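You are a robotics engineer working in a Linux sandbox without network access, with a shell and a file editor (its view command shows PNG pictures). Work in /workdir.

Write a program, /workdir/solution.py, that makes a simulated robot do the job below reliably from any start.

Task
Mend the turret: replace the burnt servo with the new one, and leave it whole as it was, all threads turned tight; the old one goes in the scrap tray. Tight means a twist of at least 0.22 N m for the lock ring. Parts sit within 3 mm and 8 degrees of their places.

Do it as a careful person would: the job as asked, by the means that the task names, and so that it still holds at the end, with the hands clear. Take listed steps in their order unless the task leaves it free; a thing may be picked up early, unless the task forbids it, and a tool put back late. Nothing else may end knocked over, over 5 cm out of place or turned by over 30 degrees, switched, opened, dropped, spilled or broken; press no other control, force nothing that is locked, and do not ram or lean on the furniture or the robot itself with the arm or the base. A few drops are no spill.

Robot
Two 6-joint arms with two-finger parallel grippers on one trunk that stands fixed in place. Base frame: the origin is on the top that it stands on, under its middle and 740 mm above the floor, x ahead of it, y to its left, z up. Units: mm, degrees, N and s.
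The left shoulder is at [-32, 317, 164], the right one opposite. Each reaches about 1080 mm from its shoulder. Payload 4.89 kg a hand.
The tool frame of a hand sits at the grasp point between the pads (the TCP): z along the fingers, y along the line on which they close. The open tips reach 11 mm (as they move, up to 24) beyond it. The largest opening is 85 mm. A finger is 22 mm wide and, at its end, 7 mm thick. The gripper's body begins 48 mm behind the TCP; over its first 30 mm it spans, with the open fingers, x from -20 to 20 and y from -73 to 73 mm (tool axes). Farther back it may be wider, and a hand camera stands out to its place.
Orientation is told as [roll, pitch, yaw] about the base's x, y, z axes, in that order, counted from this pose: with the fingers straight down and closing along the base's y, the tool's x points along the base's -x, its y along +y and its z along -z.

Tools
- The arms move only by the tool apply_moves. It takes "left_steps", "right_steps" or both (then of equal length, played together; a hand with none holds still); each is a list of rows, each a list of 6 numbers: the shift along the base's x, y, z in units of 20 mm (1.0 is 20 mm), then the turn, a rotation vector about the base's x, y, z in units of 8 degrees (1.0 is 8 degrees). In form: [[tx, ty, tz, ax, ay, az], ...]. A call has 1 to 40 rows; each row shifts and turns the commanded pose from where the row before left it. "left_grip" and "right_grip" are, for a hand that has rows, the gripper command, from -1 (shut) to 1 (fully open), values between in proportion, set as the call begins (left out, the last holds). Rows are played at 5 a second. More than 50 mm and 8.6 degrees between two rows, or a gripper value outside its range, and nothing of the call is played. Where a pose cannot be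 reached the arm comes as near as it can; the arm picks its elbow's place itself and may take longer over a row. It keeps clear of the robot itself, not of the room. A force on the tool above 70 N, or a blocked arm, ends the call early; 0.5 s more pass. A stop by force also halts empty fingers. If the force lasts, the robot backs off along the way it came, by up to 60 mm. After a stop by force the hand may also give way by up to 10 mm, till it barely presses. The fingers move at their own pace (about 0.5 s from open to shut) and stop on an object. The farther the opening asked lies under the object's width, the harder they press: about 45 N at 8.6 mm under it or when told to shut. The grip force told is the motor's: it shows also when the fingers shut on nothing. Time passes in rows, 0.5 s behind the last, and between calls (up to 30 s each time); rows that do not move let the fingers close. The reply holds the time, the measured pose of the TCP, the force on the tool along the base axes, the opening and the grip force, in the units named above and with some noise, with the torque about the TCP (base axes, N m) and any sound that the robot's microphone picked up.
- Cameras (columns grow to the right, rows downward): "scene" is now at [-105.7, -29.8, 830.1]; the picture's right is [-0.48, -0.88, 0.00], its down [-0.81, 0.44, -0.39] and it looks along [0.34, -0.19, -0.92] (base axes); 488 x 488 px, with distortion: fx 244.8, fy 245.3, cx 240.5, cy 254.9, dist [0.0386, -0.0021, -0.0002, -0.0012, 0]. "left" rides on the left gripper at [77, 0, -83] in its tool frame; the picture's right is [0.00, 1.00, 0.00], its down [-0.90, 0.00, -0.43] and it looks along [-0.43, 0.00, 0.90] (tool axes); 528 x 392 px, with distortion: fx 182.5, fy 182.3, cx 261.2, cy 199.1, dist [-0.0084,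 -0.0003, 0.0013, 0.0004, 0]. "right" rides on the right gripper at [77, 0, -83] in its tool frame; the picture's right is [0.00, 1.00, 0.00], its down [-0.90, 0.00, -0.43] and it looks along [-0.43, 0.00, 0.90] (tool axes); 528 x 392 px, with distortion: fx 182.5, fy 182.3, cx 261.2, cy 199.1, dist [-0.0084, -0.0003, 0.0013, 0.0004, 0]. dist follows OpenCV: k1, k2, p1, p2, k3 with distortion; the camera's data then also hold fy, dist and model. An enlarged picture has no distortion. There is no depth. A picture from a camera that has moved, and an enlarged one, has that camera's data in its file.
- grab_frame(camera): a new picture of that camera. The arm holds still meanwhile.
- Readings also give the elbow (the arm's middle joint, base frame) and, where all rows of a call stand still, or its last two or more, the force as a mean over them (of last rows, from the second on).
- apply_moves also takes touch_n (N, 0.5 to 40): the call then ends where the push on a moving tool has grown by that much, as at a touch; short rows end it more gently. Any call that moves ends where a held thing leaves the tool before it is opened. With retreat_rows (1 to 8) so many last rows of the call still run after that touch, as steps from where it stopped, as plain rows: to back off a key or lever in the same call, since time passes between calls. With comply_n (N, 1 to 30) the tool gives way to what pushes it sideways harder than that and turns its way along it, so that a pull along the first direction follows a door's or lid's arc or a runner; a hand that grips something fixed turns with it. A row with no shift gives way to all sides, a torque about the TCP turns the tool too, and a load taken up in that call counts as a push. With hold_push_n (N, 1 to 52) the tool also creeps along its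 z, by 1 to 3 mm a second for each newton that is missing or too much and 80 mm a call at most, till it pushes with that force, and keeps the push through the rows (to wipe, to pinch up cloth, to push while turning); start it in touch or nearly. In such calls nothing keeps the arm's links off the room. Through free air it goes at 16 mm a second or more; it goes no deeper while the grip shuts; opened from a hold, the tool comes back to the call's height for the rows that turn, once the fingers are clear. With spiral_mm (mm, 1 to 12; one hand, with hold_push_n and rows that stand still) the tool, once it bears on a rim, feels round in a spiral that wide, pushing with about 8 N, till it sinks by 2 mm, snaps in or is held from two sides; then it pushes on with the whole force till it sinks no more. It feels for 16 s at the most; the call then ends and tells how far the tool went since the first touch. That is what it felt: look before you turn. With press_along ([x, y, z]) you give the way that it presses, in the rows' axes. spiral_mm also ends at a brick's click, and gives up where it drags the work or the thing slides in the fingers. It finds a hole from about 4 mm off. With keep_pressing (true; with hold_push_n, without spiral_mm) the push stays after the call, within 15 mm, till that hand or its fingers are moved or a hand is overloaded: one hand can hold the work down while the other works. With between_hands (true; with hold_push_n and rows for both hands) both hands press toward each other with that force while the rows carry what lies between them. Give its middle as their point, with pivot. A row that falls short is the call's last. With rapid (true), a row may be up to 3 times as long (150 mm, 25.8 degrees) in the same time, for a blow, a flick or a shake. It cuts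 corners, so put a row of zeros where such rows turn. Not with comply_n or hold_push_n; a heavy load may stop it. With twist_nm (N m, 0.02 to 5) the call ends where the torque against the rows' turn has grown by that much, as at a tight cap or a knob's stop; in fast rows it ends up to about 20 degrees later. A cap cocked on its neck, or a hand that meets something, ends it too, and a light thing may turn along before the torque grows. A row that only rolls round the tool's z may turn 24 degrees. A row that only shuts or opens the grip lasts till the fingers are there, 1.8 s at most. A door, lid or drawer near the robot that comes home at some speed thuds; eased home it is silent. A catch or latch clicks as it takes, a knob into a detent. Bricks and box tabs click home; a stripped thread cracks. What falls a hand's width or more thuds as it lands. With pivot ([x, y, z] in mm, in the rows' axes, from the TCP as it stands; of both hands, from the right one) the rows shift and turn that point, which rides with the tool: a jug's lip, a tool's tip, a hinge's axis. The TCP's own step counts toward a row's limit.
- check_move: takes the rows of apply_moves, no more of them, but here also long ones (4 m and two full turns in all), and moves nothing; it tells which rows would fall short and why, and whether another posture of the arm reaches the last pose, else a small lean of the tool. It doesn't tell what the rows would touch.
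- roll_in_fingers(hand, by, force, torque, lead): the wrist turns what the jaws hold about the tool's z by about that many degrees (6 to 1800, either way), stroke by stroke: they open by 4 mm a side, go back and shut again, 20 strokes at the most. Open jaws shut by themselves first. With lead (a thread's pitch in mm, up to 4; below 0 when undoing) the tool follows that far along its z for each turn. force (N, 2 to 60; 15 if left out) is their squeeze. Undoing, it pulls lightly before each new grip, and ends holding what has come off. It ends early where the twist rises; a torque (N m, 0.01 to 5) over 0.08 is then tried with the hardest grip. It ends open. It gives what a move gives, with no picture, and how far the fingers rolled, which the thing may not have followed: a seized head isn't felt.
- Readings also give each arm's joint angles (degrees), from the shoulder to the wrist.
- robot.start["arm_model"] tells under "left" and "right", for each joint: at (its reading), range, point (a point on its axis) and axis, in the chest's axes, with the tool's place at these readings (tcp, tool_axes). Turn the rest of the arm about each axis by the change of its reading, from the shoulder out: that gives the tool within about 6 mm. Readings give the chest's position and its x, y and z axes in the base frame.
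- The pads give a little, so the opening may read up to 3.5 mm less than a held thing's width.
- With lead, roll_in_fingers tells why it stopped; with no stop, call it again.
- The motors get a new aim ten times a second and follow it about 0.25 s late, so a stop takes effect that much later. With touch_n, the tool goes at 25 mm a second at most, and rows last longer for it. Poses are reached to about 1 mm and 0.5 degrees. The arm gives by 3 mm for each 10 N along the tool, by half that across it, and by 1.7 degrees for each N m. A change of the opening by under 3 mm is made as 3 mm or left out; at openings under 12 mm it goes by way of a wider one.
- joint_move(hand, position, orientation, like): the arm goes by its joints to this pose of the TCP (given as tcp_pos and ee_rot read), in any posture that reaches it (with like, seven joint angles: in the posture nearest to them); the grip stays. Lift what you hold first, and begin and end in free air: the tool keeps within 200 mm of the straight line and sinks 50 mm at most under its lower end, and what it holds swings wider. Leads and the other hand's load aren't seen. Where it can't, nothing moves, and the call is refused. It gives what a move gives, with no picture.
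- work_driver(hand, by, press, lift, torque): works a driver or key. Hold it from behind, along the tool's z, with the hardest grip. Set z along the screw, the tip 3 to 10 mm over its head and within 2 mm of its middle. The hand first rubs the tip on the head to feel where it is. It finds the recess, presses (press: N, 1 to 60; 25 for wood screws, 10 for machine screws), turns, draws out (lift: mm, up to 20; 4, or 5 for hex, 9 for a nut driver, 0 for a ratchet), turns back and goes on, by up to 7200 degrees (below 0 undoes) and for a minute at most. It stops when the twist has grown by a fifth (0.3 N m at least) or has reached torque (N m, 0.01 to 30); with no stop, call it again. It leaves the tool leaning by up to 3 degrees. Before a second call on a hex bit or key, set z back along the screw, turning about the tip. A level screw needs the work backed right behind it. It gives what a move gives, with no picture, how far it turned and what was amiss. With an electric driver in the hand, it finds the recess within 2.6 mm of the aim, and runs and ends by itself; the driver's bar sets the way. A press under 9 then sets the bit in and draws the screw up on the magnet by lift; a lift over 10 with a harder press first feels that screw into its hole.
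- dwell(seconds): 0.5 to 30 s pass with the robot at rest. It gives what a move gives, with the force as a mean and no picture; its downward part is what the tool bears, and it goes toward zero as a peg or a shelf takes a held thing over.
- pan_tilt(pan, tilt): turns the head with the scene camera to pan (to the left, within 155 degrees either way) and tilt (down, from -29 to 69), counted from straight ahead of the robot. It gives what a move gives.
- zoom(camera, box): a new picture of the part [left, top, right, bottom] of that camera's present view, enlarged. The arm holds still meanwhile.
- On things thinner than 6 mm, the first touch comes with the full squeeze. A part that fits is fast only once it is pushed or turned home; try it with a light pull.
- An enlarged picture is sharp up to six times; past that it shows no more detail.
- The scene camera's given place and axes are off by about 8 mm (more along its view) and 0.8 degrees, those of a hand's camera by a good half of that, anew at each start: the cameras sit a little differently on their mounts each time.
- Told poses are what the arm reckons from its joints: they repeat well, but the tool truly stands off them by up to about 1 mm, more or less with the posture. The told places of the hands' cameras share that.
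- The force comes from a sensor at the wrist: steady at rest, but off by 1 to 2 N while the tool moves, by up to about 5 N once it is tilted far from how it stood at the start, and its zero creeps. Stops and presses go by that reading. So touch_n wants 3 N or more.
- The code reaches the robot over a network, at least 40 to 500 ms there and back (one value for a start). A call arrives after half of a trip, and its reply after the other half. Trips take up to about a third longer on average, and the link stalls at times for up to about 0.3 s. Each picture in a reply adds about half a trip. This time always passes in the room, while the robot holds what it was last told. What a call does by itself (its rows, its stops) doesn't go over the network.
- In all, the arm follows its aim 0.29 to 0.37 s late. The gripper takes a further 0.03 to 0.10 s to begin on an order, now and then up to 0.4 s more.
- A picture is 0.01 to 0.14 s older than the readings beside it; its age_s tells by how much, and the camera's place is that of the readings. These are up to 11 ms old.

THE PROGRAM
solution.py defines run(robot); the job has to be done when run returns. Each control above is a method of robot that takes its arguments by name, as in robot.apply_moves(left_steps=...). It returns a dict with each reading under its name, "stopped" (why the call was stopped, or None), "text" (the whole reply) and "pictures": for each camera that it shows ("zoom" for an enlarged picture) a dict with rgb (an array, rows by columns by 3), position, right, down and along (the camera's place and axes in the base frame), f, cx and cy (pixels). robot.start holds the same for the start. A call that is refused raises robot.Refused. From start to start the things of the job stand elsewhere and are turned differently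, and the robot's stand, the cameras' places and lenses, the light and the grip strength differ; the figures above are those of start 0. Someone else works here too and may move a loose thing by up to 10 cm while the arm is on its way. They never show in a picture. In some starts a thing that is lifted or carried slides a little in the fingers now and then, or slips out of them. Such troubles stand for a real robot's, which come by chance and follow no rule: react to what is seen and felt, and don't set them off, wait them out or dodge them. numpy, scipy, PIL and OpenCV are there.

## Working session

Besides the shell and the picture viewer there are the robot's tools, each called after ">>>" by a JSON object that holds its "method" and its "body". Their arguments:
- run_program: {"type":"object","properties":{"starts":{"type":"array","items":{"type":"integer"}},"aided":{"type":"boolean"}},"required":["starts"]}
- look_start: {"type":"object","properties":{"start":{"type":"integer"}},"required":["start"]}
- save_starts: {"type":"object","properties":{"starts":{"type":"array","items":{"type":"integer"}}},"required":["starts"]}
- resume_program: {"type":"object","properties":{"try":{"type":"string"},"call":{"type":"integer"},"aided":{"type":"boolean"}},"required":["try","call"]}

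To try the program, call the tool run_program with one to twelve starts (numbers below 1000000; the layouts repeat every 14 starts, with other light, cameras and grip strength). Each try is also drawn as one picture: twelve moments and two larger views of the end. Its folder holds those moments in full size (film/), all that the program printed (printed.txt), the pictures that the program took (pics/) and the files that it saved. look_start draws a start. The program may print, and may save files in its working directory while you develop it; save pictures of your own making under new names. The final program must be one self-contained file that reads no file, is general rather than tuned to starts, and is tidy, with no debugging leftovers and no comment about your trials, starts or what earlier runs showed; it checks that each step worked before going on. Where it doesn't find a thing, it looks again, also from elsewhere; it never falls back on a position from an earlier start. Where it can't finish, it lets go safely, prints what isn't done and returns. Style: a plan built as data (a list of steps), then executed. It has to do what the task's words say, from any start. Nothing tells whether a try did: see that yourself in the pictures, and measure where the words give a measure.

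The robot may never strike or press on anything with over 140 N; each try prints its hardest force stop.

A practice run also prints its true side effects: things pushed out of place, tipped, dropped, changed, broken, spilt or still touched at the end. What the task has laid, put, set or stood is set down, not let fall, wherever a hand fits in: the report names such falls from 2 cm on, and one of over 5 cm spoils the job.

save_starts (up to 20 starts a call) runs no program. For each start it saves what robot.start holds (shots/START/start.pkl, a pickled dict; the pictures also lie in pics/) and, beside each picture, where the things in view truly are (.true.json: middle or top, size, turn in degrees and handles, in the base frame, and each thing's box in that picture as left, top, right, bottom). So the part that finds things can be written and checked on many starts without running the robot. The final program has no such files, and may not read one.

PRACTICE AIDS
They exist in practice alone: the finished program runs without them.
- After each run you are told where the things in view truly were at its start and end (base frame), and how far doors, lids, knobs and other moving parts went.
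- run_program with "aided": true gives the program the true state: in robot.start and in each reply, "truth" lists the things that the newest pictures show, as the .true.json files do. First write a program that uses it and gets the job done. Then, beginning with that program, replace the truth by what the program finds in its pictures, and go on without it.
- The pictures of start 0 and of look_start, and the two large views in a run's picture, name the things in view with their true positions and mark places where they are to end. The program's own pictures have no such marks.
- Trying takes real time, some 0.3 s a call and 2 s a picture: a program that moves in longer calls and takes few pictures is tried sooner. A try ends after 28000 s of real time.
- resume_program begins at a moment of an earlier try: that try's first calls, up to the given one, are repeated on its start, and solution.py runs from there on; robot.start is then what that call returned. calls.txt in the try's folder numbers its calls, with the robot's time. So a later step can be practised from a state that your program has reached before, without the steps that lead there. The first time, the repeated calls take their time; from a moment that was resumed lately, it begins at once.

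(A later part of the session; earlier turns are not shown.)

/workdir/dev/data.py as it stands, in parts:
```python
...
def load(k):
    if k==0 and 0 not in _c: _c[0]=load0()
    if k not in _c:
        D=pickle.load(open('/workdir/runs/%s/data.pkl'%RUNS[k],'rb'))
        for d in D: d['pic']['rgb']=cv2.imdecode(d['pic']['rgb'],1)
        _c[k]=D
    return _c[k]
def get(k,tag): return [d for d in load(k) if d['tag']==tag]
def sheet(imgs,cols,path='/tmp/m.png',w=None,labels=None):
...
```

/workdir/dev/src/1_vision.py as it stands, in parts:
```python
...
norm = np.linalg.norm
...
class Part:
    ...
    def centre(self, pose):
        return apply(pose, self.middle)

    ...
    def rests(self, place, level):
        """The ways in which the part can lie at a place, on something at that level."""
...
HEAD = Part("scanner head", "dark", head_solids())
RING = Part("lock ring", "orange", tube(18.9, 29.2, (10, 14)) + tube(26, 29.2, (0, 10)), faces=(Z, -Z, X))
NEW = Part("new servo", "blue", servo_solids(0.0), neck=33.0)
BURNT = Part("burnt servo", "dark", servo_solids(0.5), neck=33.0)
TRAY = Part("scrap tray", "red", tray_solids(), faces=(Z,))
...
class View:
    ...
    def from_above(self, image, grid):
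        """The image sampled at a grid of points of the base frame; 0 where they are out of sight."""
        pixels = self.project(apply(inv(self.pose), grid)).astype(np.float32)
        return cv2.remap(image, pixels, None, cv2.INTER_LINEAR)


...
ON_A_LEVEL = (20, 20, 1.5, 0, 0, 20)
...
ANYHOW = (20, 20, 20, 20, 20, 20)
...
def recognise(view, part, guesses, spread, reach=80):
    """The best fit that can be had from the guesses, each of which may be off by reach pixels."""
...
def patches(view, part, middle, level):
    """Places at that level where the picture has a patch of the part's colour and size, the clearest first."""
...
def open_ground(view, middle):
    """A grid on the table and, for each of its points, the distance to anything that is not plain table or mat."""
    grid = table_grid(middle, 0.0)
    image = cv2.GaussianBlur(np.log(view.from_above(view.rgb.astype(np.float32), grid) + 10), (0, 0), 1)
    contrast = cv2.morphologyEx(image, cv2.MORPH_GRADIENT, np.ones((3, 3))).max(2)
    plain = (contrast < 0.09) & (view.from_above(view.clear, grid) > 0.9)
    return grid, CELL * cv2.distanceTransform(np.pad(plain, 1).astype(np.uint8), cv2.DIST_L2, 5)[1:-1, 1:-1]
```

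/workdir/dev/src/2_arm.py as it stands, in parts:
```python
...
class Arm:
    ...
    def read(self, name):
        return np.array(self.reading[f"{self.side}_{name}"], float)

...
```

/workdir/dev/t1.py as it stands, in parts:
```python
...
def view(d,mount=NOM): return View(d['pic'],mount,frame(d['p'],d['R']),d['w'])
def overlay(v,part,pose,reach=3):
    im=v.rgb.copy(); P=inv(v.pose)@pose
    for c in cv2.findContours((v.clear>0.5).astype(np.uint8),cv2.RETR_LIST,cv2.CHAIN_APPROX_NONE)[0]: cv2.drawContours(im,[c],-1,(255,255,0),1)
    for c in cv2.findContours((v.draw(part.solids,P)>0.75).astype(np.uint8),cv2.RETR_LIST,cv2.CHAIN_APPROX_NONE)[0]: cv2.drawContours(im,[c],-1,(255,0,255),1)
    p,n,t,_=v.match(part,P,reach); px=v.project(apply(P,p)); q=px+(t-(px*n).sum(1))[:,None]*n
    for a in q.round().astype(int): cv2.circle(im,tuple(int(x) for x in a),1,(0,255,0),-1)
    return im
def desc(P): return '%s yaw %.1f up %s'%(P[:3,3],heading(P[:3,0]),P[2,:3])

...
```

```bash
cd /workdir; cat dev/aided.py; cat dev/data.py dev/t1.py; ls runs; ls runs/* | head -40
```

```text
import numpy as np, cv2, pickle, time
from scipy.spatial.transform import Rotation as Rot
R0 = np.diag([-1.0, 1.0, -1.0])
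def rot_of(rpy): return Rot.from_euler('xyz', rpy, degrees=True).as_matrix() @ R0
def G(w): return float(np.clip(w/42.5-1, -1, 1))
Z=[[0]*6]
def dirv(a): return np.array([np.cos(np.radians(a)), np.sin(np.radians(a)), 0])
class H:
    def __init__(s, robot):
        s.r=robot; s.last=robot.start; s.held=None; s.rel=None; s.data=[]; s.known={}; s.yaw=0.; s.tilt=0.
        s.tr(robot.start)
    p=property(lambda s: np.array(s.last['left_tcp_pos']))
    R=property(lambda s: rot_of(s.last['left_ee_rot']))
    w=property(lambda s: s.last['left_grip_width'])
    def tr(s, r):
        t=r.get('truth') or []
        if isinstance(t,dict): t=t.get('things',t)
        for x in t:
            if 'centre' in x or x['name']=='scrap tray':
                o=s.known.get(x['name']); x.setdefault('centre',x.get('top'))
                if o and x['name'] in('new servo','scanner head','lock ring','burnt servo','scrap tray') and x['name']!=s.held and np.linalg.norm(np.subtract(o['centre'],x['centre']))>2.5:
                    print('  MOVED',s.last['time'],x['name'],o['centre'],o['yaw'],'->',x['centre'],x['yaw'],x.get('tilt'),'tcp',s.p)
                s.known[x['name']]=x
    def mv(s, rows, grip=None, **kw):
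        if grip is not None: kw['left_grip']=G(grip)
        s.last=s.r.apply_moves(left_steps=rows, **kw); s.tr(s.last)
        ex=[l for l in s.last['text'].split('\n') if not l.startswith(('time','left_','right_','chest','head pan','left joints','right joints')) and 'as much as was asked' not in l and 'torque grew' not in l]
        if ex: print('  X',s.last['time'],ex)
        if s.held:
            x=s.known[s.held]; rel=s.R.T@(np.array(x['centre'])-s.p)
            if s.rel is None: s.rel=rel; s.t0=x['tilt']
            if np.linalg.norm(rel-s.rel)>1.6 or abs(x['tilt']-s.t0)>1:
                print('  SLID',s.last['time'],s.held,s.rel.round(1),'->',rel.round(1),'tilt',x['tilt'],'yaw',x['yaw'],'c',x['centre'],'w',s.w,'tcp',s.p); s.rel=rel; s.t0=x['tilt']
        return s.last
    def to(s,p,yaw=None,tilt=None,mm=35,deg=8,grip=None):
        yaw=s.yaw if yaw is None else yaw; tilt=s.tilt if tilt is None else tilt
        d=np.asarray(p,float)-s.p
        n=int(max(1,np.ceil(np.linalg.norm(d)/mm),np.ceil(np.hypot(yaw-s.yaw,tilt-s.tilt)/deg)))
        rows=[]; R=s.R
        for i in range(1,n+1):
            R2=rot_of([0,s.tilt+(tilt-s.tilt)*i/n,s.yaw+(yaw-s.yaw)*i/n])
            rows.append(list(d/n/20)+list(Rot.from_matrix(R2@R.T).as_rotvec(degrees=True)/8)); R=R2
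        rows+=Z; s.yaw,s.tilt=yaw,tilt
        for i in range(0,len(rows),40): s.mv(rows[i:i+40],grip)
    def dz(s,d,mm=1.5,**kw):
        n=int(np.ceil(abs(d)/mm)); return s.mv([[0,0,d/n/20,0,0,0]]*n,**kw)
    def grip(s,w): s.mv(Z*3,w)
    def keep(s,tag,r,cam):
        s.tr(r); s.data.append(dict(tag=tag,pic=r['pictures'][cam],p=s.p,R=s.R,w=s.w,truth={k:dict(v) for k,v in s.known.items()}))
    def frame(s,tag,cam='left'): s.keep(tag,s.r.grab_frame(camera=cam),cam)
    def zoom(s,tag,P,half):
        c=s.p+s.R@[77,0,-83]; d=s.R.T@(np.asarray(P,float)-c); q=s.r.start['pictures']['left']
        z=d@[-0.431,0,0.902]; u=q['cx']+q['f']*d[1]/z; v=q['cy']+q['f']*(d@[-0.902,0,-0.431])/z; h=q['f']*half/z
        H_,W_=q['rgb'].shape[:2]
        s.keep(tag,s.r.zoom(camera='left',box=[int(max(0,u-h*1.347)),int(max(0,v-h)),int(min(W_,u+h*1.347)),int(min(H_,v+h))]),'zoom')
    def inhand(s,tag): s.zoom(tag,s.p+s.R[:,2]*22,45)
    def c(s,n): return np.array(s.known[n]['centre'],float)
def pose(h,name):
    c=h.c(name); y=h.known[name]['yaw']
    if name=='scanner head': y+=90; c=c+1.7*dirv(y)
    return c,y
def feasible(h,poses):
    p,R=h.p,h.R; rows=[]; y0=h.yaw
    poses=[(p,(y0+poses[0][1])/2,0)]+poses
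    for q,y,t in poses:
        R2=rot_of([0,t,y]); rows.append(list((q-p)/20)+list(Rot.from_matrix(R2@R.T).as_rotvec(degrees=True)/8)); p,R=q,R2
    return 'every row' in h.r.check_move(left_steps=rows)['text']
def pick(h,name,up,reach,opening):
    for k in range(4):
        c,y=pose(h,name)
        if name=='lock ring': y=0
        ys=sorted([(y+240)%360-240,(y+420)%360-240],key=lambda a:abs(a+65))
        if name=='scanner head': ys=sorted(ys,key=abs)
        for t,yy in [(t,yy) for t in (0,-12,12,-20,20,-30,30) for yy in ys]:
            z=rot_of([0,t,yy])[:,2]; g=c+[0,0,up]-z*reach
            if feasible(h,[(np.array([g[0],g[1],125.]),yy,t),(g-z*45,yy,t),(g,yy,t)]): break
        else: print('no grasp'); return None
        h.to([h.p[0],h.p[1],max(h.p[2],120)]); h.to([*(g-z*45)[:2],max(120,g[2]+45)],yy,t,grip=opening); h.frame('over '+name)
        if np.linalg.norm(pose(h,name)[0]-c)>3: continue
        h.to(g-z*45); h.zoom('near '+name,c,45)
        if np.linalg.norm(pose(h,name)[0]-c)>3: continue
        h.to(g,mm=15); h.inhand('open '+name)
        if np.linalg.norm(pose(h,name)[0]-c)>3: continue
        h.grip(0); h.held=name; h.rel=None; h.mv(Z); h.inhand('shut '+name)
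        print('picked',name,h.last['time'],'yaw',yy,'tilt',t,'w',h.w)
        return c-h.p,y
def lost(h,lo):
    if h.w<lo:
        print('  LOST',h.held,h.known[h.held]); n=h.held; h.held=None; h.mv(Z*5,85); h.to([h.p[0],h.p[1],170],tilt=0); h.frame('lost '+n); h.zoom('lost '+n,h.c(n),60); print(h.known[n]); raise StopIteration
def put(h,xy,ztouch,opening,lo):
    n=h.held
    h.to([h.p[0],h.p[1],122],mm=20); lost(h,lo); h.to([xy[0],xy[1],122]); lost(h,lo); h.to([xy[0],xy[1],ztouch+12],mm=20); lost(h,lo); h.inhand('carried '+n)
    h.dz(-24,touch_n=4); lost(h,lo); h.held=None; h.grip(opening); h.to([xy[0],xy[1],122]); h.zoom('put '+n,h.c(n),70)
def fit(h,name,target,yaw,above,opening,lo,rel,y):
    turn=((yaw-y+h.yaw+240)%360-240)-h.yaw
    g=target-Rot.from_euler('z',turn,degrees=True).apply(rel)
    h.to([h.p[0],h.p[1],125],mm=20); lost(h,lo); h.to([g[0],g[1],125],h.yaw+turn); lost(h,lo); h.to(g+[0,0,above],mm=15); lost(h,lo)
    h.inhand('above '+name); d=target-pose(h,name)[0]
    if np.hypot(*d[:2])>1.4: g[:2]+=d[:2]
    h.to(g+[0,0,above]); h.dz(-above-6,touch_n=6); lost(h,lo); print('fit',name,h.p-g,h.last['left_wrist_force']); h.inhand('in '+name); h.held=None
def job(robot,h):
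    c=np.array([60.,-420.,0]); q0=h.last['right_joint angles'][0]; n=int(np.ceil(abs(-160-q0)/3.5)); a=(-164-q0)/n
    p=np.array(h.last['right_tcp_pos']); rows=[]
    for i in range(n):
        v=Rot.from_euler('z',a,degrees=True).apply(p-c); rr=np.hypot(*v[:2])
        if i>=n/3: v[:2]*=(rr+(640-rr)/(n-i))/rr
        p2=c+v; rows.append(list((p2-p)/20)+[0,0,a/8]); p=p2
    h.last=robot.apply_moves(right_steps=rows[:40]); print(h.last['right_joint angles'],h.last['stopped'])
    robot.pan_tilt(pan=-35,tilt=62); h.frame('scene','scene'); h.keep('scenezoom',robot.zoom(camera='scene',box=[150,150,350,350]),'zoom')
    T=h.c('lock ring')*[1,1,0]
    h.to([T[0]+70,T[1]+60,290]); h.frame('survey')
    for y in (-90,90,0):
        h.to(T+dirv(y)*40+[0,0,150],y); h.zoom('cal',T+[0,0,45],62)
    rel,y=pick(h,'scanner head',5,12,70)
    put(h,T+[125,95,0],34,70,40)
    h.to(T+[25,0,125],0,grip=85); h.zoom('ring on',T+[0,0,45],50)
    h.to(T+[0,0,122]); h.to(T+[0,0,59],mm=20)
    for k in range(6):
        h.mv([[0,0,0,0,0,-(h.yaw+180)/8/12]]*12+Z,74); h.yaw=-180; h.to(T+[0,0,59+k*1.8]); h.grip(0); h.dz(2,1)
        h.mv([[0,0,2.5/30/20,0,0,1.5]]*22+Z); h.yaw+=264
        print('undo',h.last['time'],h.p,h.last['left_wrist_force'],h.last['left_wrist_torque'],h.known['lock ring']['centre'])
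        if h.last['left_wrist_force'][2]>-2.5:
            h.dz(2,1); h.mv(Z*2)
            if h.last['left_wrist_force'][2]>-2.5: break
    h.held='lock ring'; h.rel=None; h.mv(Z); h.inhand('shut lock ring'); h.to([*T[:2],110],mm=15); lost(h,50); h.to([*T[:2],122],0)
    put(h,T+[125,205,0],27,78,50)
    h.to(T+[0,30,125],-90,grip=36); h.zoom('burnt in',T+[0,0,45],50)
    h.to(T+[0,0,122]); h.to(T+[0,0,73],mm=20); h.inhand('open burnt servo'); h.grip(0); h.held='burnt servo'; h.rel=None; h.mv(Z); h.inhand('shut burnt servo')
    h.to([*T[:2],122],mm=10); lost(h,10)
    put(h,h.c('scrap tray'),54,36,10)
    h.to(T+[0,-40,125],-90); h.zoom('pocket',T+[0,0,45],45)
    rel,y=pick(h,'new servo',7,23,36)
    fit(h,'new servo',T+[0,0,44.5],-90,28,36,10,rel,y); h.grip(36); h.to([h.p[0],h.p[1],125],mm=20); h.zoom('new in',T+[0,0,45],50)
    rel,y=pick(h,'lock ring',0,18.5,85)
    fit(h,'lock ring',T+[0,0,50],y+84-h.yaw,14,74,50,rel,y)
    for k in range(7):
        h.dz(-1.5,1); y0=h.last['left_joint angles'][6]
        r=h.mv([[0,0,-2.5/30/20,0,0,-1.5]]*22+Z,twist_nm=0.15); h.yaw+=h.last['left_joint angles'][6]-y0
        print('do',h.last['time'],h.p,h.last['left_wrist_force'],h.last['left_wrist_torque'],h.known['lock ring']['centre'],bool(r['stopped']))
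        if r['stopped']: break
        h.grip(74); h.mv([[0,0,0,0,0,(84-h.yaw)/8/12]]*12+Z); h.yaw=84; h.to(T+[0,0,h.p[2]+1]); h.grip(0)
    if h.yaw<-150:
        h.grip(74); h.to(h.p,-60); h.grip(0)
    for k in range(14):
        h.mv([[0,0,0,0,0,-1/8]]*2+Z*2); h.yaw-=2; print(h.last['left_wrist_torque'][2],end=' ')
        if h.last['left_wrist_torque'][2]>0.42: break
    print(); h.grip(78); h.to([*T[:2],125]); h.zoom('tight',T+[0,0,45],50)
    rel,y=pick(h,'scanner head',5,12,70)
    fit(h,'scanner head',T+[0,-8,75],0,13,70,40,rel,y); h.grip(70); h.to([h.p[0],h.p[1],150]); h.zoom('end',T+[0,0,60],60)
    print('END',{k:(v['centre'],v['yaw'],v.get('tilt')) for k,v in h.known.items() if k in('new servo','scanner head','lock ring','burnt servo')})
def run(robot):
    h=H(robot); t=time.time()
    try: job(robot,h)
    except StopIteration: pass
    finally:
        for d in h.data: d['pic']=dict(d['pic'],rgb=cv2.imencode('.png',d['pic']['rgb'])[1])
        pickle.dump(h.data,open('data.pkl','wb')); print('real',time.time()-t)
import pickle, cv2, numpy as np, glob
RUNS = {1:'015_start1',**{k:'016_start%d'%k for k in range(2,10)}}
_c={}
def load0():
    import json
    D=[]
    T={'scanner head':dict(centre=[233,-313,75],yaw=-90,tilt=0),'lock ring':dict(centre=[235,-305,42],yaw=-90,tilt=0)}
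    tr=json.load(open('/workdir/shots/0/pics/000_scene.true.json'))['things']; T={t['name']:t for t in tr}
    for n,tag in((11,'cal'),(16,'cal'),(19,'cal'),(26,'cal'),(19,'near new servo'),(21,'near new servo'),(26,'near new servo'),(28,'near new servo')):
        f='/workdir/runs/004_start0/pics/%03d_zoom'%n; j=json.load(open(f+'.json'))
        pic={k:np.array(v) if isinstance(v,list) else v for k,v in j.items()}; pic['rgb']=cv2.imread(f+'.png')[:,:,::-1].copy()
        C=np.column_stack([pic[k] for k in('right','down','along')]); R=C@np.array([[0,1,0],[-.902,0,-.431],[-.431,0,.902]])
        D.append(dict(tag=tag,pic=pic,p=pic['position']-R@[77,0,-83],R=R,w=85,truth=T))
    return D
def load(k):
    if k==0 and 0 not in _c: _c[0]=load0()
    if k not in _c:
        D=pickle.load(open('/workdir/runs/%s/data.pkl'%RUNS[k],'rb'))
        for d in D: d['pic']['rgb']=cv2.imdecode(d['pic']['rgb'],1)
        _c[k]=D
    return _c[k]
def get(k,tag): return [d for d in load(k) if d['tag']==tag]
def sheet(imgs,cols,path='/tmp/m.png',w=None,labels=None):
    h0,w0=imgs[0].shape[:2]; w=w or w0; h=int(h0*w/w0)
    ims=[cv2.resize(i,(w,h),interpolation=cv2.INTER_AREA if i.shape[1]>w else cv2.INTER_CUBIC) for i in imgs]
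    if labels:
        for i,l in zip(ims,labels): cv2.putText(i,str(l),(3,14),0,0.5,(0,0,0),3); cv2.putText(i,str(l),(3,14),0,0.5,(255,255,0),1)
    while len(ims)%cols: ims.append(np.zeros_like(ims[0]))
    m=np.vstack([np.hstack(ims[i:i+cols]) for i in range(0,len(ims),cols)])
    cv2.imwrite(path,m[:,:,::-1])
import sys,time; sys.path.insert(0,'dev')
from data import *
exec(open('dev/src/1_vision.py').read())
np.set_printoptions(precision=2,suppress=True,linewidth=170)
PART={p.name:p for p in(HEAD,RING,NEW,BURNT,TRAY)}
def tpose(d,name):
    t=d['truth'][name]; c=np.array(t['centre'],float); y=t['yaw']
    if name=='scanner head': R=turn(Z,y+90); return frame(c+R@[1.7,0,-17],R)
    if name=='lock ring': return frame(c-[0,0,7])
    if name=='scrap tray': return frame(c*[1,1,0],turn(Z,y))
    return frame(c-[0,0,22],turn(Z,y))
NOM=frame([77,0,-83.5],Rotation.from_matrix(np.array([[0,1,0],[-.902,0,-.431],[-.431,0,.902]]).T).as_matrix())
def view(d,mount=NOM): return View(d['pic'],mount,frame(d['p'],d['R']),d['w'])
def overlay(v,part,pose,reach=3):
    im=v.rgb.copy(); P=inv(v.pose)@pose
    for c in cv2.findContours((v.clear>0.5).astype(np.uint8),cv2.RETR_LIST,cv2.CHAIN_APPROX_NONE)[0]: cv2.drawContours(im,[c],-1,(255,255,0),1)
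    for c in cv2.findContours((v.draw(part.solids,P)>0.75).astype(np.uint8),cv2.RETR_LIST,cv2.CHAIN_APPROX_NONE)[0]: cv2.drawContours(im,[c],-1,(255,0,255),1)
    p,n,t,_=v.match(part,P,reach); px=v.project(apply(P,p)); q=px+(t-(px*n).sum(1))[:,None]*n
    for a in q.round().astype(int): cv2.circle(im,tuple(int(x) for x in a),1,(0,255,0),-1)
    return im
def desc(P): return '%s yaw %.1f up %s'%(P[:3,3],heading(P[:3,0]),P[2,:3])

if __name__=='__main__':
  M={}
  for k in range(1,10):
    D=load(k); t=time.time(); ds=get(k,'cal')+[get(k,'near scanner head')[0]]
    h=nudge(tpose(ds[0],'scanner head'),np.array([5,-4,0,0,0,3.]))
    m,h,r=calibrate([view(d) for d in ds],NOM,h); M[k]=m
    print(k,'mount',m[:3,3],Rotation.from_matrix(m[:3,:3]@NOM[:3,:3].T).as_rotvec(degrees=True),'head',h[:2,3],'%.2f'%heading(h[:3,0]),'ring',r[:2,3],'%.1fs'%(time.time()-t))
  pickle.dump(M,open('dev/mounts.pkl','wb'))
else: MOUNTS=pickle.load(open('dev/mounts.pkl','rb'))
002_start1
003_start0
004_start0
005_start0
006_start0
007_start0
008_start0
009_start0
010_start0
011_start0
012_start0
013_start0
014_start0
015_start1
015_start5
016_start2
016_start3
016_start4
016_start5
016_start6
016_start7
016_start8
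016_start9
017_start3
runs/002_start1:
pics

runs/003_start0:
calls.txt
film
film.png
pics
printed.txt
solution.py

runs/004_start0:
calls.txt
film
film.png
pics
printed.txt
solution.py

runs/005_start0:
calls.txt
film
film.png
pics
printed.txt
solution.py

runs/006_start0:
calls.txt
film
film.png
pics
printed.txt
solution.py

runs/007_start0:
calls.txt
film
film.png
pics
```

View /workdir/start0/pics/000_scene.png

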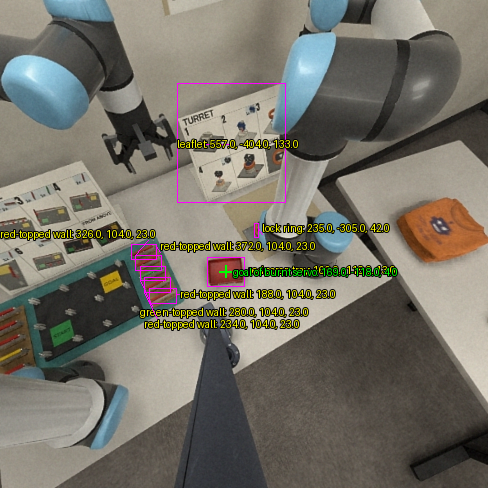

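```bash
cd /workdir; cat > dev/t3.py <<'E'
exec(open('dev/t1.py').read().split("if __name__")[0]); MOUNTS=pickle.load(open('dev/mounts.pkl','rb'))
import json
for k in range(14):
    s=pickle.load(open(f'shots/{k}/start.pkl','rb')); g=s['pictures']['scene']
    tr={t['name']:t for t in json.load(open(f'shots/{k}/pics/000_scene.true.json'))['things']}
    m=np.array(g['position'])-np.array(g['along'])*g['position'][2]/g['along'][2]
    print(k,m,s['head pan, tilt'],{n:(tr[n].get('centre') or tr[n].get('top'),tr[n].get('yaw')) for n in('lock ring','new servo','scrap tray') if n in tr})
ims=[]
for k in range(1,10):
    d=get(k,'survey')[0]; v=view(d); T=np.array(d['truth']['lock ring']['centre'])*[1,1,0]
    print(k)
    for part,level in((RING,45),(NEW,15),(TRAY,10),(HEAD,80)):
        t=time.time(); P=patches(v,part,T,level); c=np.array(d['truth'][part.name]['centre'])
        print('  ',part.name,len(P),[int(norm((p-c)[:2])) for p in P[:12]],'%.2f'%(time.time()-t))
    grid,room=open_ground(v,T)
    top=v.from_above(v.rgb,grid).copy(); top[room==0]//=2; top[room>42,1]=255; top[room>60,0]=0
    ims+= [v.rgb, cv2.resize(top[::-1,::-1],(392,392))]
    ims[-1]=np.pad(ims[-1],((0,0),(0,136),(0,0)))
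sheet(ims,4,w=440)
E
python dev/t3.py
```

```text
0 [ 200.44 -197.28    0.  ] [-28.7, 67.2] {'lock ring': ([235.0, -305.0, 42.0], -90.0), 'new servo': ([164.0, -328.0, 24.0], 107.0), 'scrap tray': ([169.0, -118.0, 4.0], -113.0)}
1 [ 360.   -313.49    0.  ] [-31.1, 57.7] {'lock ring': ([285.0, -305.0, 42.0], -90.0), 'new servo': ([432.0, -308.0, 24.0], -164.0), 'scrap tray': ([248.0, -101.0, 4.0], -97.0)}
2 [ 233.56 -150.43    0.  ] [-20.9, 66.7] {'lock ring': ([235.0, -305.0, 42.0], -90.0), 'new servo': ([365.0, -399.0, 24.0], 76.0), 'scrap tray': ([263.0, -137.0, 4.0], -76.0)}
3 [ 122.79 -256.47    0.  ] [-42.2, 68.8] {'lock ring': ([235.0, -305.0, 42.0], -90.0), 'new servo': ([254.0, -425.0, 24.0], 123.0), 'scrap tray': ([232.0, -110.0, 4.0], -91.0)}
4 [ 224.34 -269.17    0.  ] [-35.0, 64.2] {'lock ring': ([235.0, -305.0, 42.0], -90.0), 'new servo': ([310.0, -339.0, 24.0], -151.0), 'scrap tray': ([219.0, -138.0, 4.0], -88.0)}
5 [ 252.5  -268.45    0.  ] [-33.1, 63.1] {'lock ring': ([235.0, -305.0, 42.0], -90.0), 'new servo': ([358.0, -474.0, 24.0], -46.0), 'scrap tray': ([184.0, -125.0, 4.0], -79.0)}
6 [ 235.29 -131.36    0.  ] [-18.4, 66.9] {'lock ring': ([235.0, -305.0, 42.0], -90.0), 'new servo': ([275.0, -369.0, 24.0], -2.0), 'scrap tray': ([158.0, -131.0, 4.0], -85.0)}
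7 [ 143.24 -231.95    0.  ] [-37.4, 68.8] {'lock ring': ([235.0, -305.0, 42.0], -90.0), 'new servo': ([264.0, -441.0, 24.0], -51.0), 'scrap tray': ([240.0, -126.0, 4.0], -58.0)}
8 [ 205.81 -109.27    0.  ] [-16.6, 68.8] {'lock ring': ([235.0, -305.0, 42.0], -90.0), 'new servo': ([158.0, -300.0, 24.0], 176.0), 'scrap tray': ([220.0, -126.0, 4.0], -65.0)}
9 [ 305.31 -171.06    0.  ] [-20.2, 62.9] {'lock ring': ([235.0, -305.0, 42.0], -90.0), 'new servo': ([247.0, -438.0, 24.0], 65.0), 'scrap tray': ([210.0, -122.0, 4.0], -82.0)}
10 [ 303.47 -278.41    0.  ] [-31.0, 60.7] {'lock ring': ([235.0, -305.0, 42.0], -90.0), 'new servo': ([356.0, -416.0, 24.0], 10.0), 'scrap tray': ([235.0, -127.0, 4.0], -126.0)}
11 [ 243.82 -248.03   -0.  ] [-31.6, 64.0] {'lock ring': ([285.0, -255.0, 42.0], -90.0), 'new servo': ([250.0, -412.0, 24.0], 3.0), 'scrap tray': ([255.0, -93.0, 4.0], -81.0)}
12 [ 276.08 -226.26    0.  ] [-27.4, 63.1] {'lock ring': ([285.0, -305.0, 42.0], -90.0), 'new servo': ([421.0, -306.0, 24.0], 50.0), 'scrap tray': ([195.0, -159.0, 4.0], -70.0)}
13 [ 253.92 -202.39    0.  ] [-26.1, 64.6] {'lock ring': ([235.0, -305.0, 42.0], -90.0), 'new servo': ([235.0, -437.0, 24.0], 101.0), 'scrap tray': ([190.0, -136.0, 4.0], -110.0)}
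1
   lock ring 3 [12, 273, 303] 0.03
   new servo 1 [13] 0.02
   scrap tray 1 [6] 0.02
   scanner head 17 [252, 285, 408, 373, 278, 10, 412, 419, 307, 139, 304, 261] 0.02
2
   lock ring 4 [12, 346, 409, 412] 0.02
   new servo 1 [11] 0.02
   scrap tray 1 [12] 0.02
   scanner head 15 [118, 252, 285, 370, 12, 344, 262, 262, 318, 268, 472, 196] 0.02
3
   lock ring 5 [12, 343, 411, 412, 402] 0.02
   new servo 1 [4] 0.02
   scrap tray 1 [7] 0.02
   scanner head 12 [118, 252, 281, 367, 263, 10, 333, 292, 346, 221, 468, 265] 0.02
4
   lock ring 6 [12, 377, 312, 293, 410, 400] 0.02
   new servo 1 [5] 0.02
   scrap tray 1 [5] 0.02
   scanner head 19 [116, 241, 271, 418, 408, 372, 258, 2, 302, 290, 46, 283] 0.02
5
   lock ring 4 [16, 386, 318, 304] 0.03
   new servo 4 [1, 546, 563, 601] 0.02
   scrap tray 1 [3] 0.03
   scanner head 20 [120, 258, 248, 278, 370, 10, 308, 408, 419, 412, 287, 334] 0.02
6
   lock ring 7 [12, 332, 406, 411, 400, 297, 222] 0.02
   new servo 1 [5] 0.01
   scrap tray 1 [5] 0.02
   scanner head 17 [116, 244, 361, 276, 256, 408, 21, 408, 412, 419, 328, 474] 0.01
7
   lock ring 6 [12, 316, 381, 400, 410, 210] 0.02
   new servo 1 [5] 0.01
   scrap tray 1 [4] 0.02
   scanner head 19 [252, 119, 361, 278, 8, 258, 408, 408, 411, 306, 418, 472] 0.01
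8
   lock ring 6 [12, 394, 323, 411, 400, 287] 0.02
   new servo 1 [10] 0.01
   scrap tray 1 [13] 0.02
   scanner head 16 [118, 252, 256, 408, 281, 419, 371, 412, 15, 316, 474, 251] 0.01
9
   lock ring 4 [12, 400, 329, 310] 0.02
   new servo 1 [1] 0.01
   scrap tray 1 [1] 0.01
   scanner head 11 [121, 253, 362, 282, 322, 8, 295, 342, 468, 254, 217] 0.01
```

View /tmp/m.png

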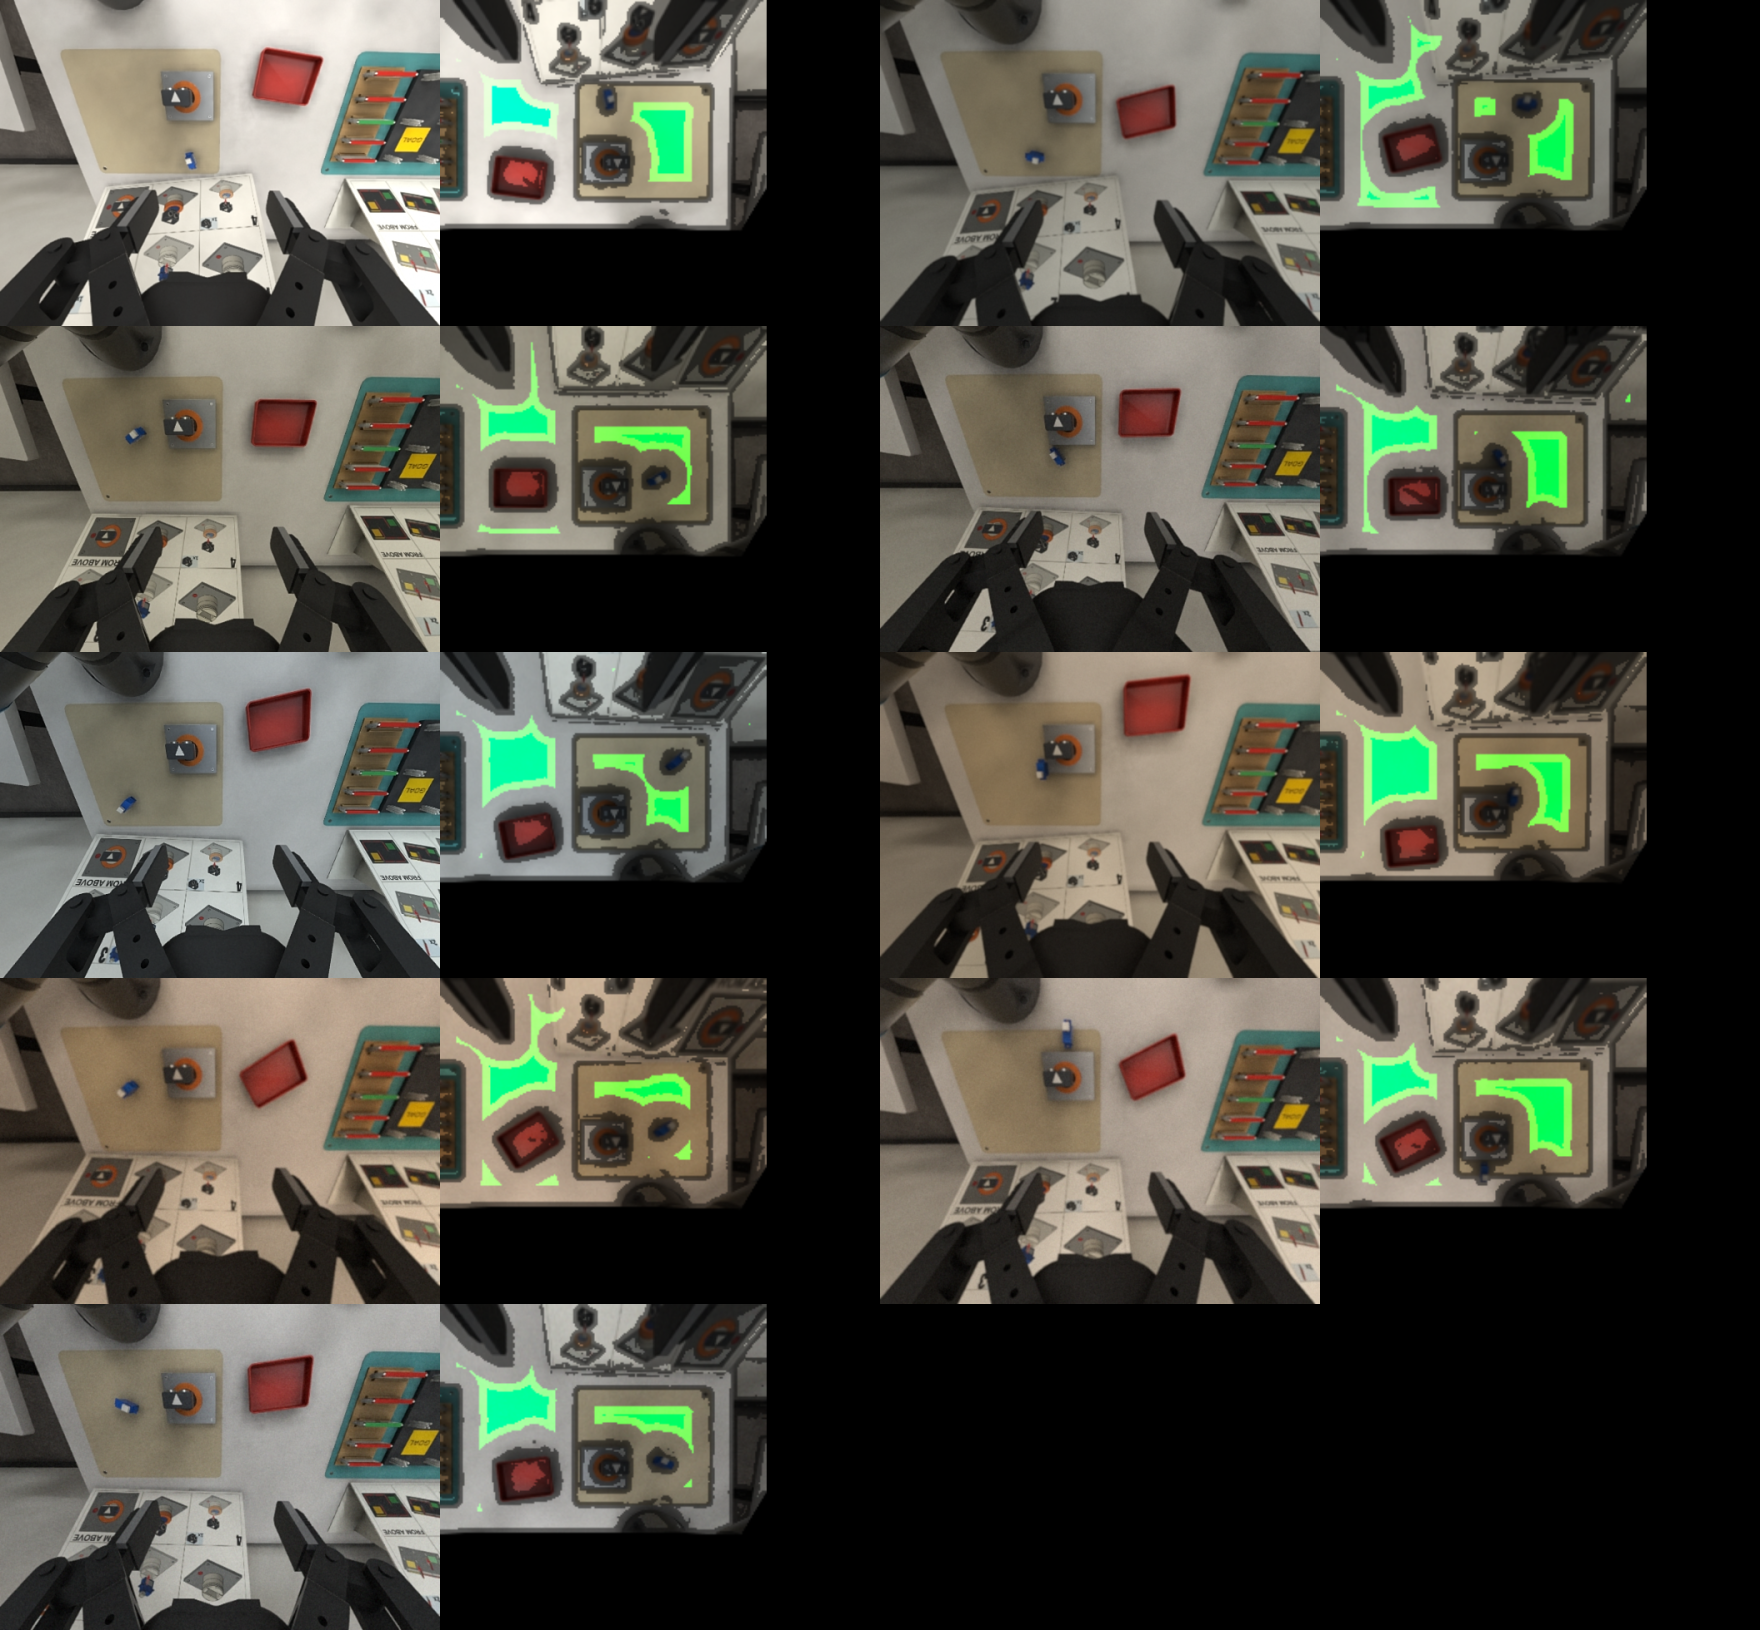

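```bash
cd /workdir; python -c "
import json
for t in json.load(open('shots/2/pics/000_scene.true.json'))['things']:
    if 'wall' not in t['name']: print(t)
"; cat > dev/t4.py <<'E'
exec(open('dev/t1.py').read().split("if __name__")[0]); MOUNTS=pickle.load(open('dev/mounts.pkl','rb'))
ims=[];lab=[]
def test(k,tag,part,levels,i=0,spread=ON_A_LEVEL,off=(6,-5,0)):
    ds=get(k,tag)
    if not ds: return
    d=ds[i]; v=view(d,MOUNTS[k]); tr=d['truth'][part.name]; c=np.array(tr['centre'],float); t=time.time()
    f=recognise(v,part,[p for l in levels for p in part.rests(c+off,l)],spread)
    print(k,tag,'q %.2f'%f.quality,'err',part.centre(f.pose)-c,desc(f.pose),'true yaw',tr['yaw'],tr.get('tilt'),'%.1fs'%(time.time()-t))
    ims.append(overlay(v,part,f.pose)); lab.append('%d %s %.2f'%(k,tag,f.quality))
for k in (1,2,5,7): test(k,'survey',TRAY,[0])
for k in (1,2,5,7): test(k,'burnt in',BURNT,[22.5])
for k in (1,2,5,7): test(k,'put burnt servo',BURNT,[4])
for k in (4,9): 
    test(k,'lost scanner head',HEAD,[1],1); test(k,'lost scanner head',HEAD,[1],1,ANYHOW)
sheet(ims,4,w=440,labels=lab)
E
python dev/t4.py
```

```text
{'name': 'new servo', 'centre': [365.0, -399.0, 24.0], 'size': [46.0, 16.0, 44.0], 'yaw': 76.0, 'tilt': 0, 'foot_top_z': [2.0, 46.0], 'box': [284, 199, 297, 208]}
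{'name': 'scanner head', 'centre': [233.0, -313.0, 75.0], 'size': [48.0, 29.0, 34.0], 'yaw': -90.0, 'tilt': 0, 'foot_top_z': [58.0, 92.0], 'box': [279, 223, 294, 236]}
{'name': 'lock ring', 'centre': [235.0, -305.0, 42.0], 'size': [59.0, 59.0, 14.0], 'yaw': -90.0, 'tilt': 0, 'foot_top_z': [35.0, 49.0], 'box': [275, 229, 281, 244]}
{'name': 'burnt servo', 'centre': [235.0, -305.0, 44.0], 'size': [46.0, 16.0, 44.0], 'yaw': -90.0, 'tilt': 0, 'foot_top_z': [23.0, 66.0]}
{'name': 'scrap tray', 'top': [263.0, -137.0, 4.0], 'size': [108.0, 78.0], 'yaw': -76.0}
{'name': 'leaflet', 'centre': [547.0, -387.0, 133.0], 'size': [420.0, 193.0, 265.0], 'yaw': -83.0, 'tilt': 0, 'foot_top_z': [0.0, 265.0], 'box': [211, 85, 323, 210]}
{'name': 'red scrap tray', 'centre': [263.0, -137.0, 13.0], 'size': [120.0, 90.0, 26.0], 'yaw': -76.0, 'tilt': 0, 'foot_top_z': [0.0, 26.0], 'box': [217, 230, 258, 267]}
1 survey q 1.00 err [ 1.52 -4.29  8.67] [ 249.52 -105.29   -0.33] yaw 83.1 up [0. 0. 1.] true yaw -97.0 None 0.2s
2 survey q 0.94 err [-0.78 -2.68  8.37] [ 262.22 -139.68   -0.63] yaw 103.9 up [0. 0. 1.] true yaw -76.0 None 0.1s
5 survey q 0.99 err [ 0.46 -3.29  8.68] [ 184.46 -128.29   -0.32] yaw 101.0 up [0. 0. 1.] true yaw -79.0 None 0.1s
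7 survey q 0.94 err [-0.14 -2.11  8.31] [ 239.86 -128.11   -0.69] yaw 121.9 up [0. 0. 1.] true yaw -58.0 None 0.1s
1 burnt in q 0.63 err [ 0.01 -2.22  0.95] [ 285.01 -307.22   22.95] yaw -87.3 up [0. 0. 1.] true yaw -90.0 0 0.4s
2 burnt in q 0.50 err [-0.8  -2.82  1.06] [ 234.2  -307.82   23.06] yaw -89.0 up [0. 0. 1.] true yaw -90.0 0 0.4s
5 burnt in q 0.74 err [ 0.12 -2.14  1.09] [ 235.12 -307.14   23.09] yaw -90.3 up [0. 0. 1.] true yaw -90.0 0 0.4s
7 burnt in q 0.55 err [-0.52 -1.78  1.39] [ 234.48 -306.78   23.39] yaw -89.6 up [0. 0. 1.] true yaw -90.0 0 0.5s
1 put burnt servo q 0.38 err [ 11.95  -0.71 -13.97] [239.12 -99.01  12.03] yaw -97.1 up [ 0. -1.  0.] true yaw -90.0 0 0.3s
2 put burnt servo q 0.90 err [-0.37  0.06 -0.27] [ 262.63 -136.94    3.73] yaw -88.7 up [0. 0. 1.] true yaw -89.0 0 0.4s
5 put burnt servo q 0.33 err [3.08 0.41 0.03] [ 187.08 -124.59    4.03] yaw -76.7 up [0. 0. 1.] true yaw -90.0 0 0.2s
7 put burnt servo q 0.96 err [ 0.15 -0.37 -0.13] [ 240.15 -124.37    3.87] yaw -90.0 up [0. 0. 1.] true yaw -90.0 0 0.3s
4 lost scanner head q 0.82 err [ 0.41  0.42 -2.18] [ 434.49 -251.91   12.82] yaw -5.6 up [-1.  0.  0.] true yaw -96.0 90 0.4s
4 lost scanner head q 0.89 err [ 2.84 -0.39 -5.06] [ 436.95 -252.55    9.45] yaw -31.9 up [-1.   -0.01  0.03] true yaw -96.0 90 0.4s
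9 lost scanner head q 0.72 err [ 2.43 -0.06 -0.43] [ 318.43 -245.06    1.57] yaw -0.2 up [0. 0. 1.] true yaw -90.0 0 0.4s
9 lost scanner head q 0.83 err [ 3.74 -0.81 -2.87] [ 320.72 -246.21   -0.84] yaw -0.5 up [ 0.06 -0.02  1.  ] true yaw -90.0 0 0.4s
```

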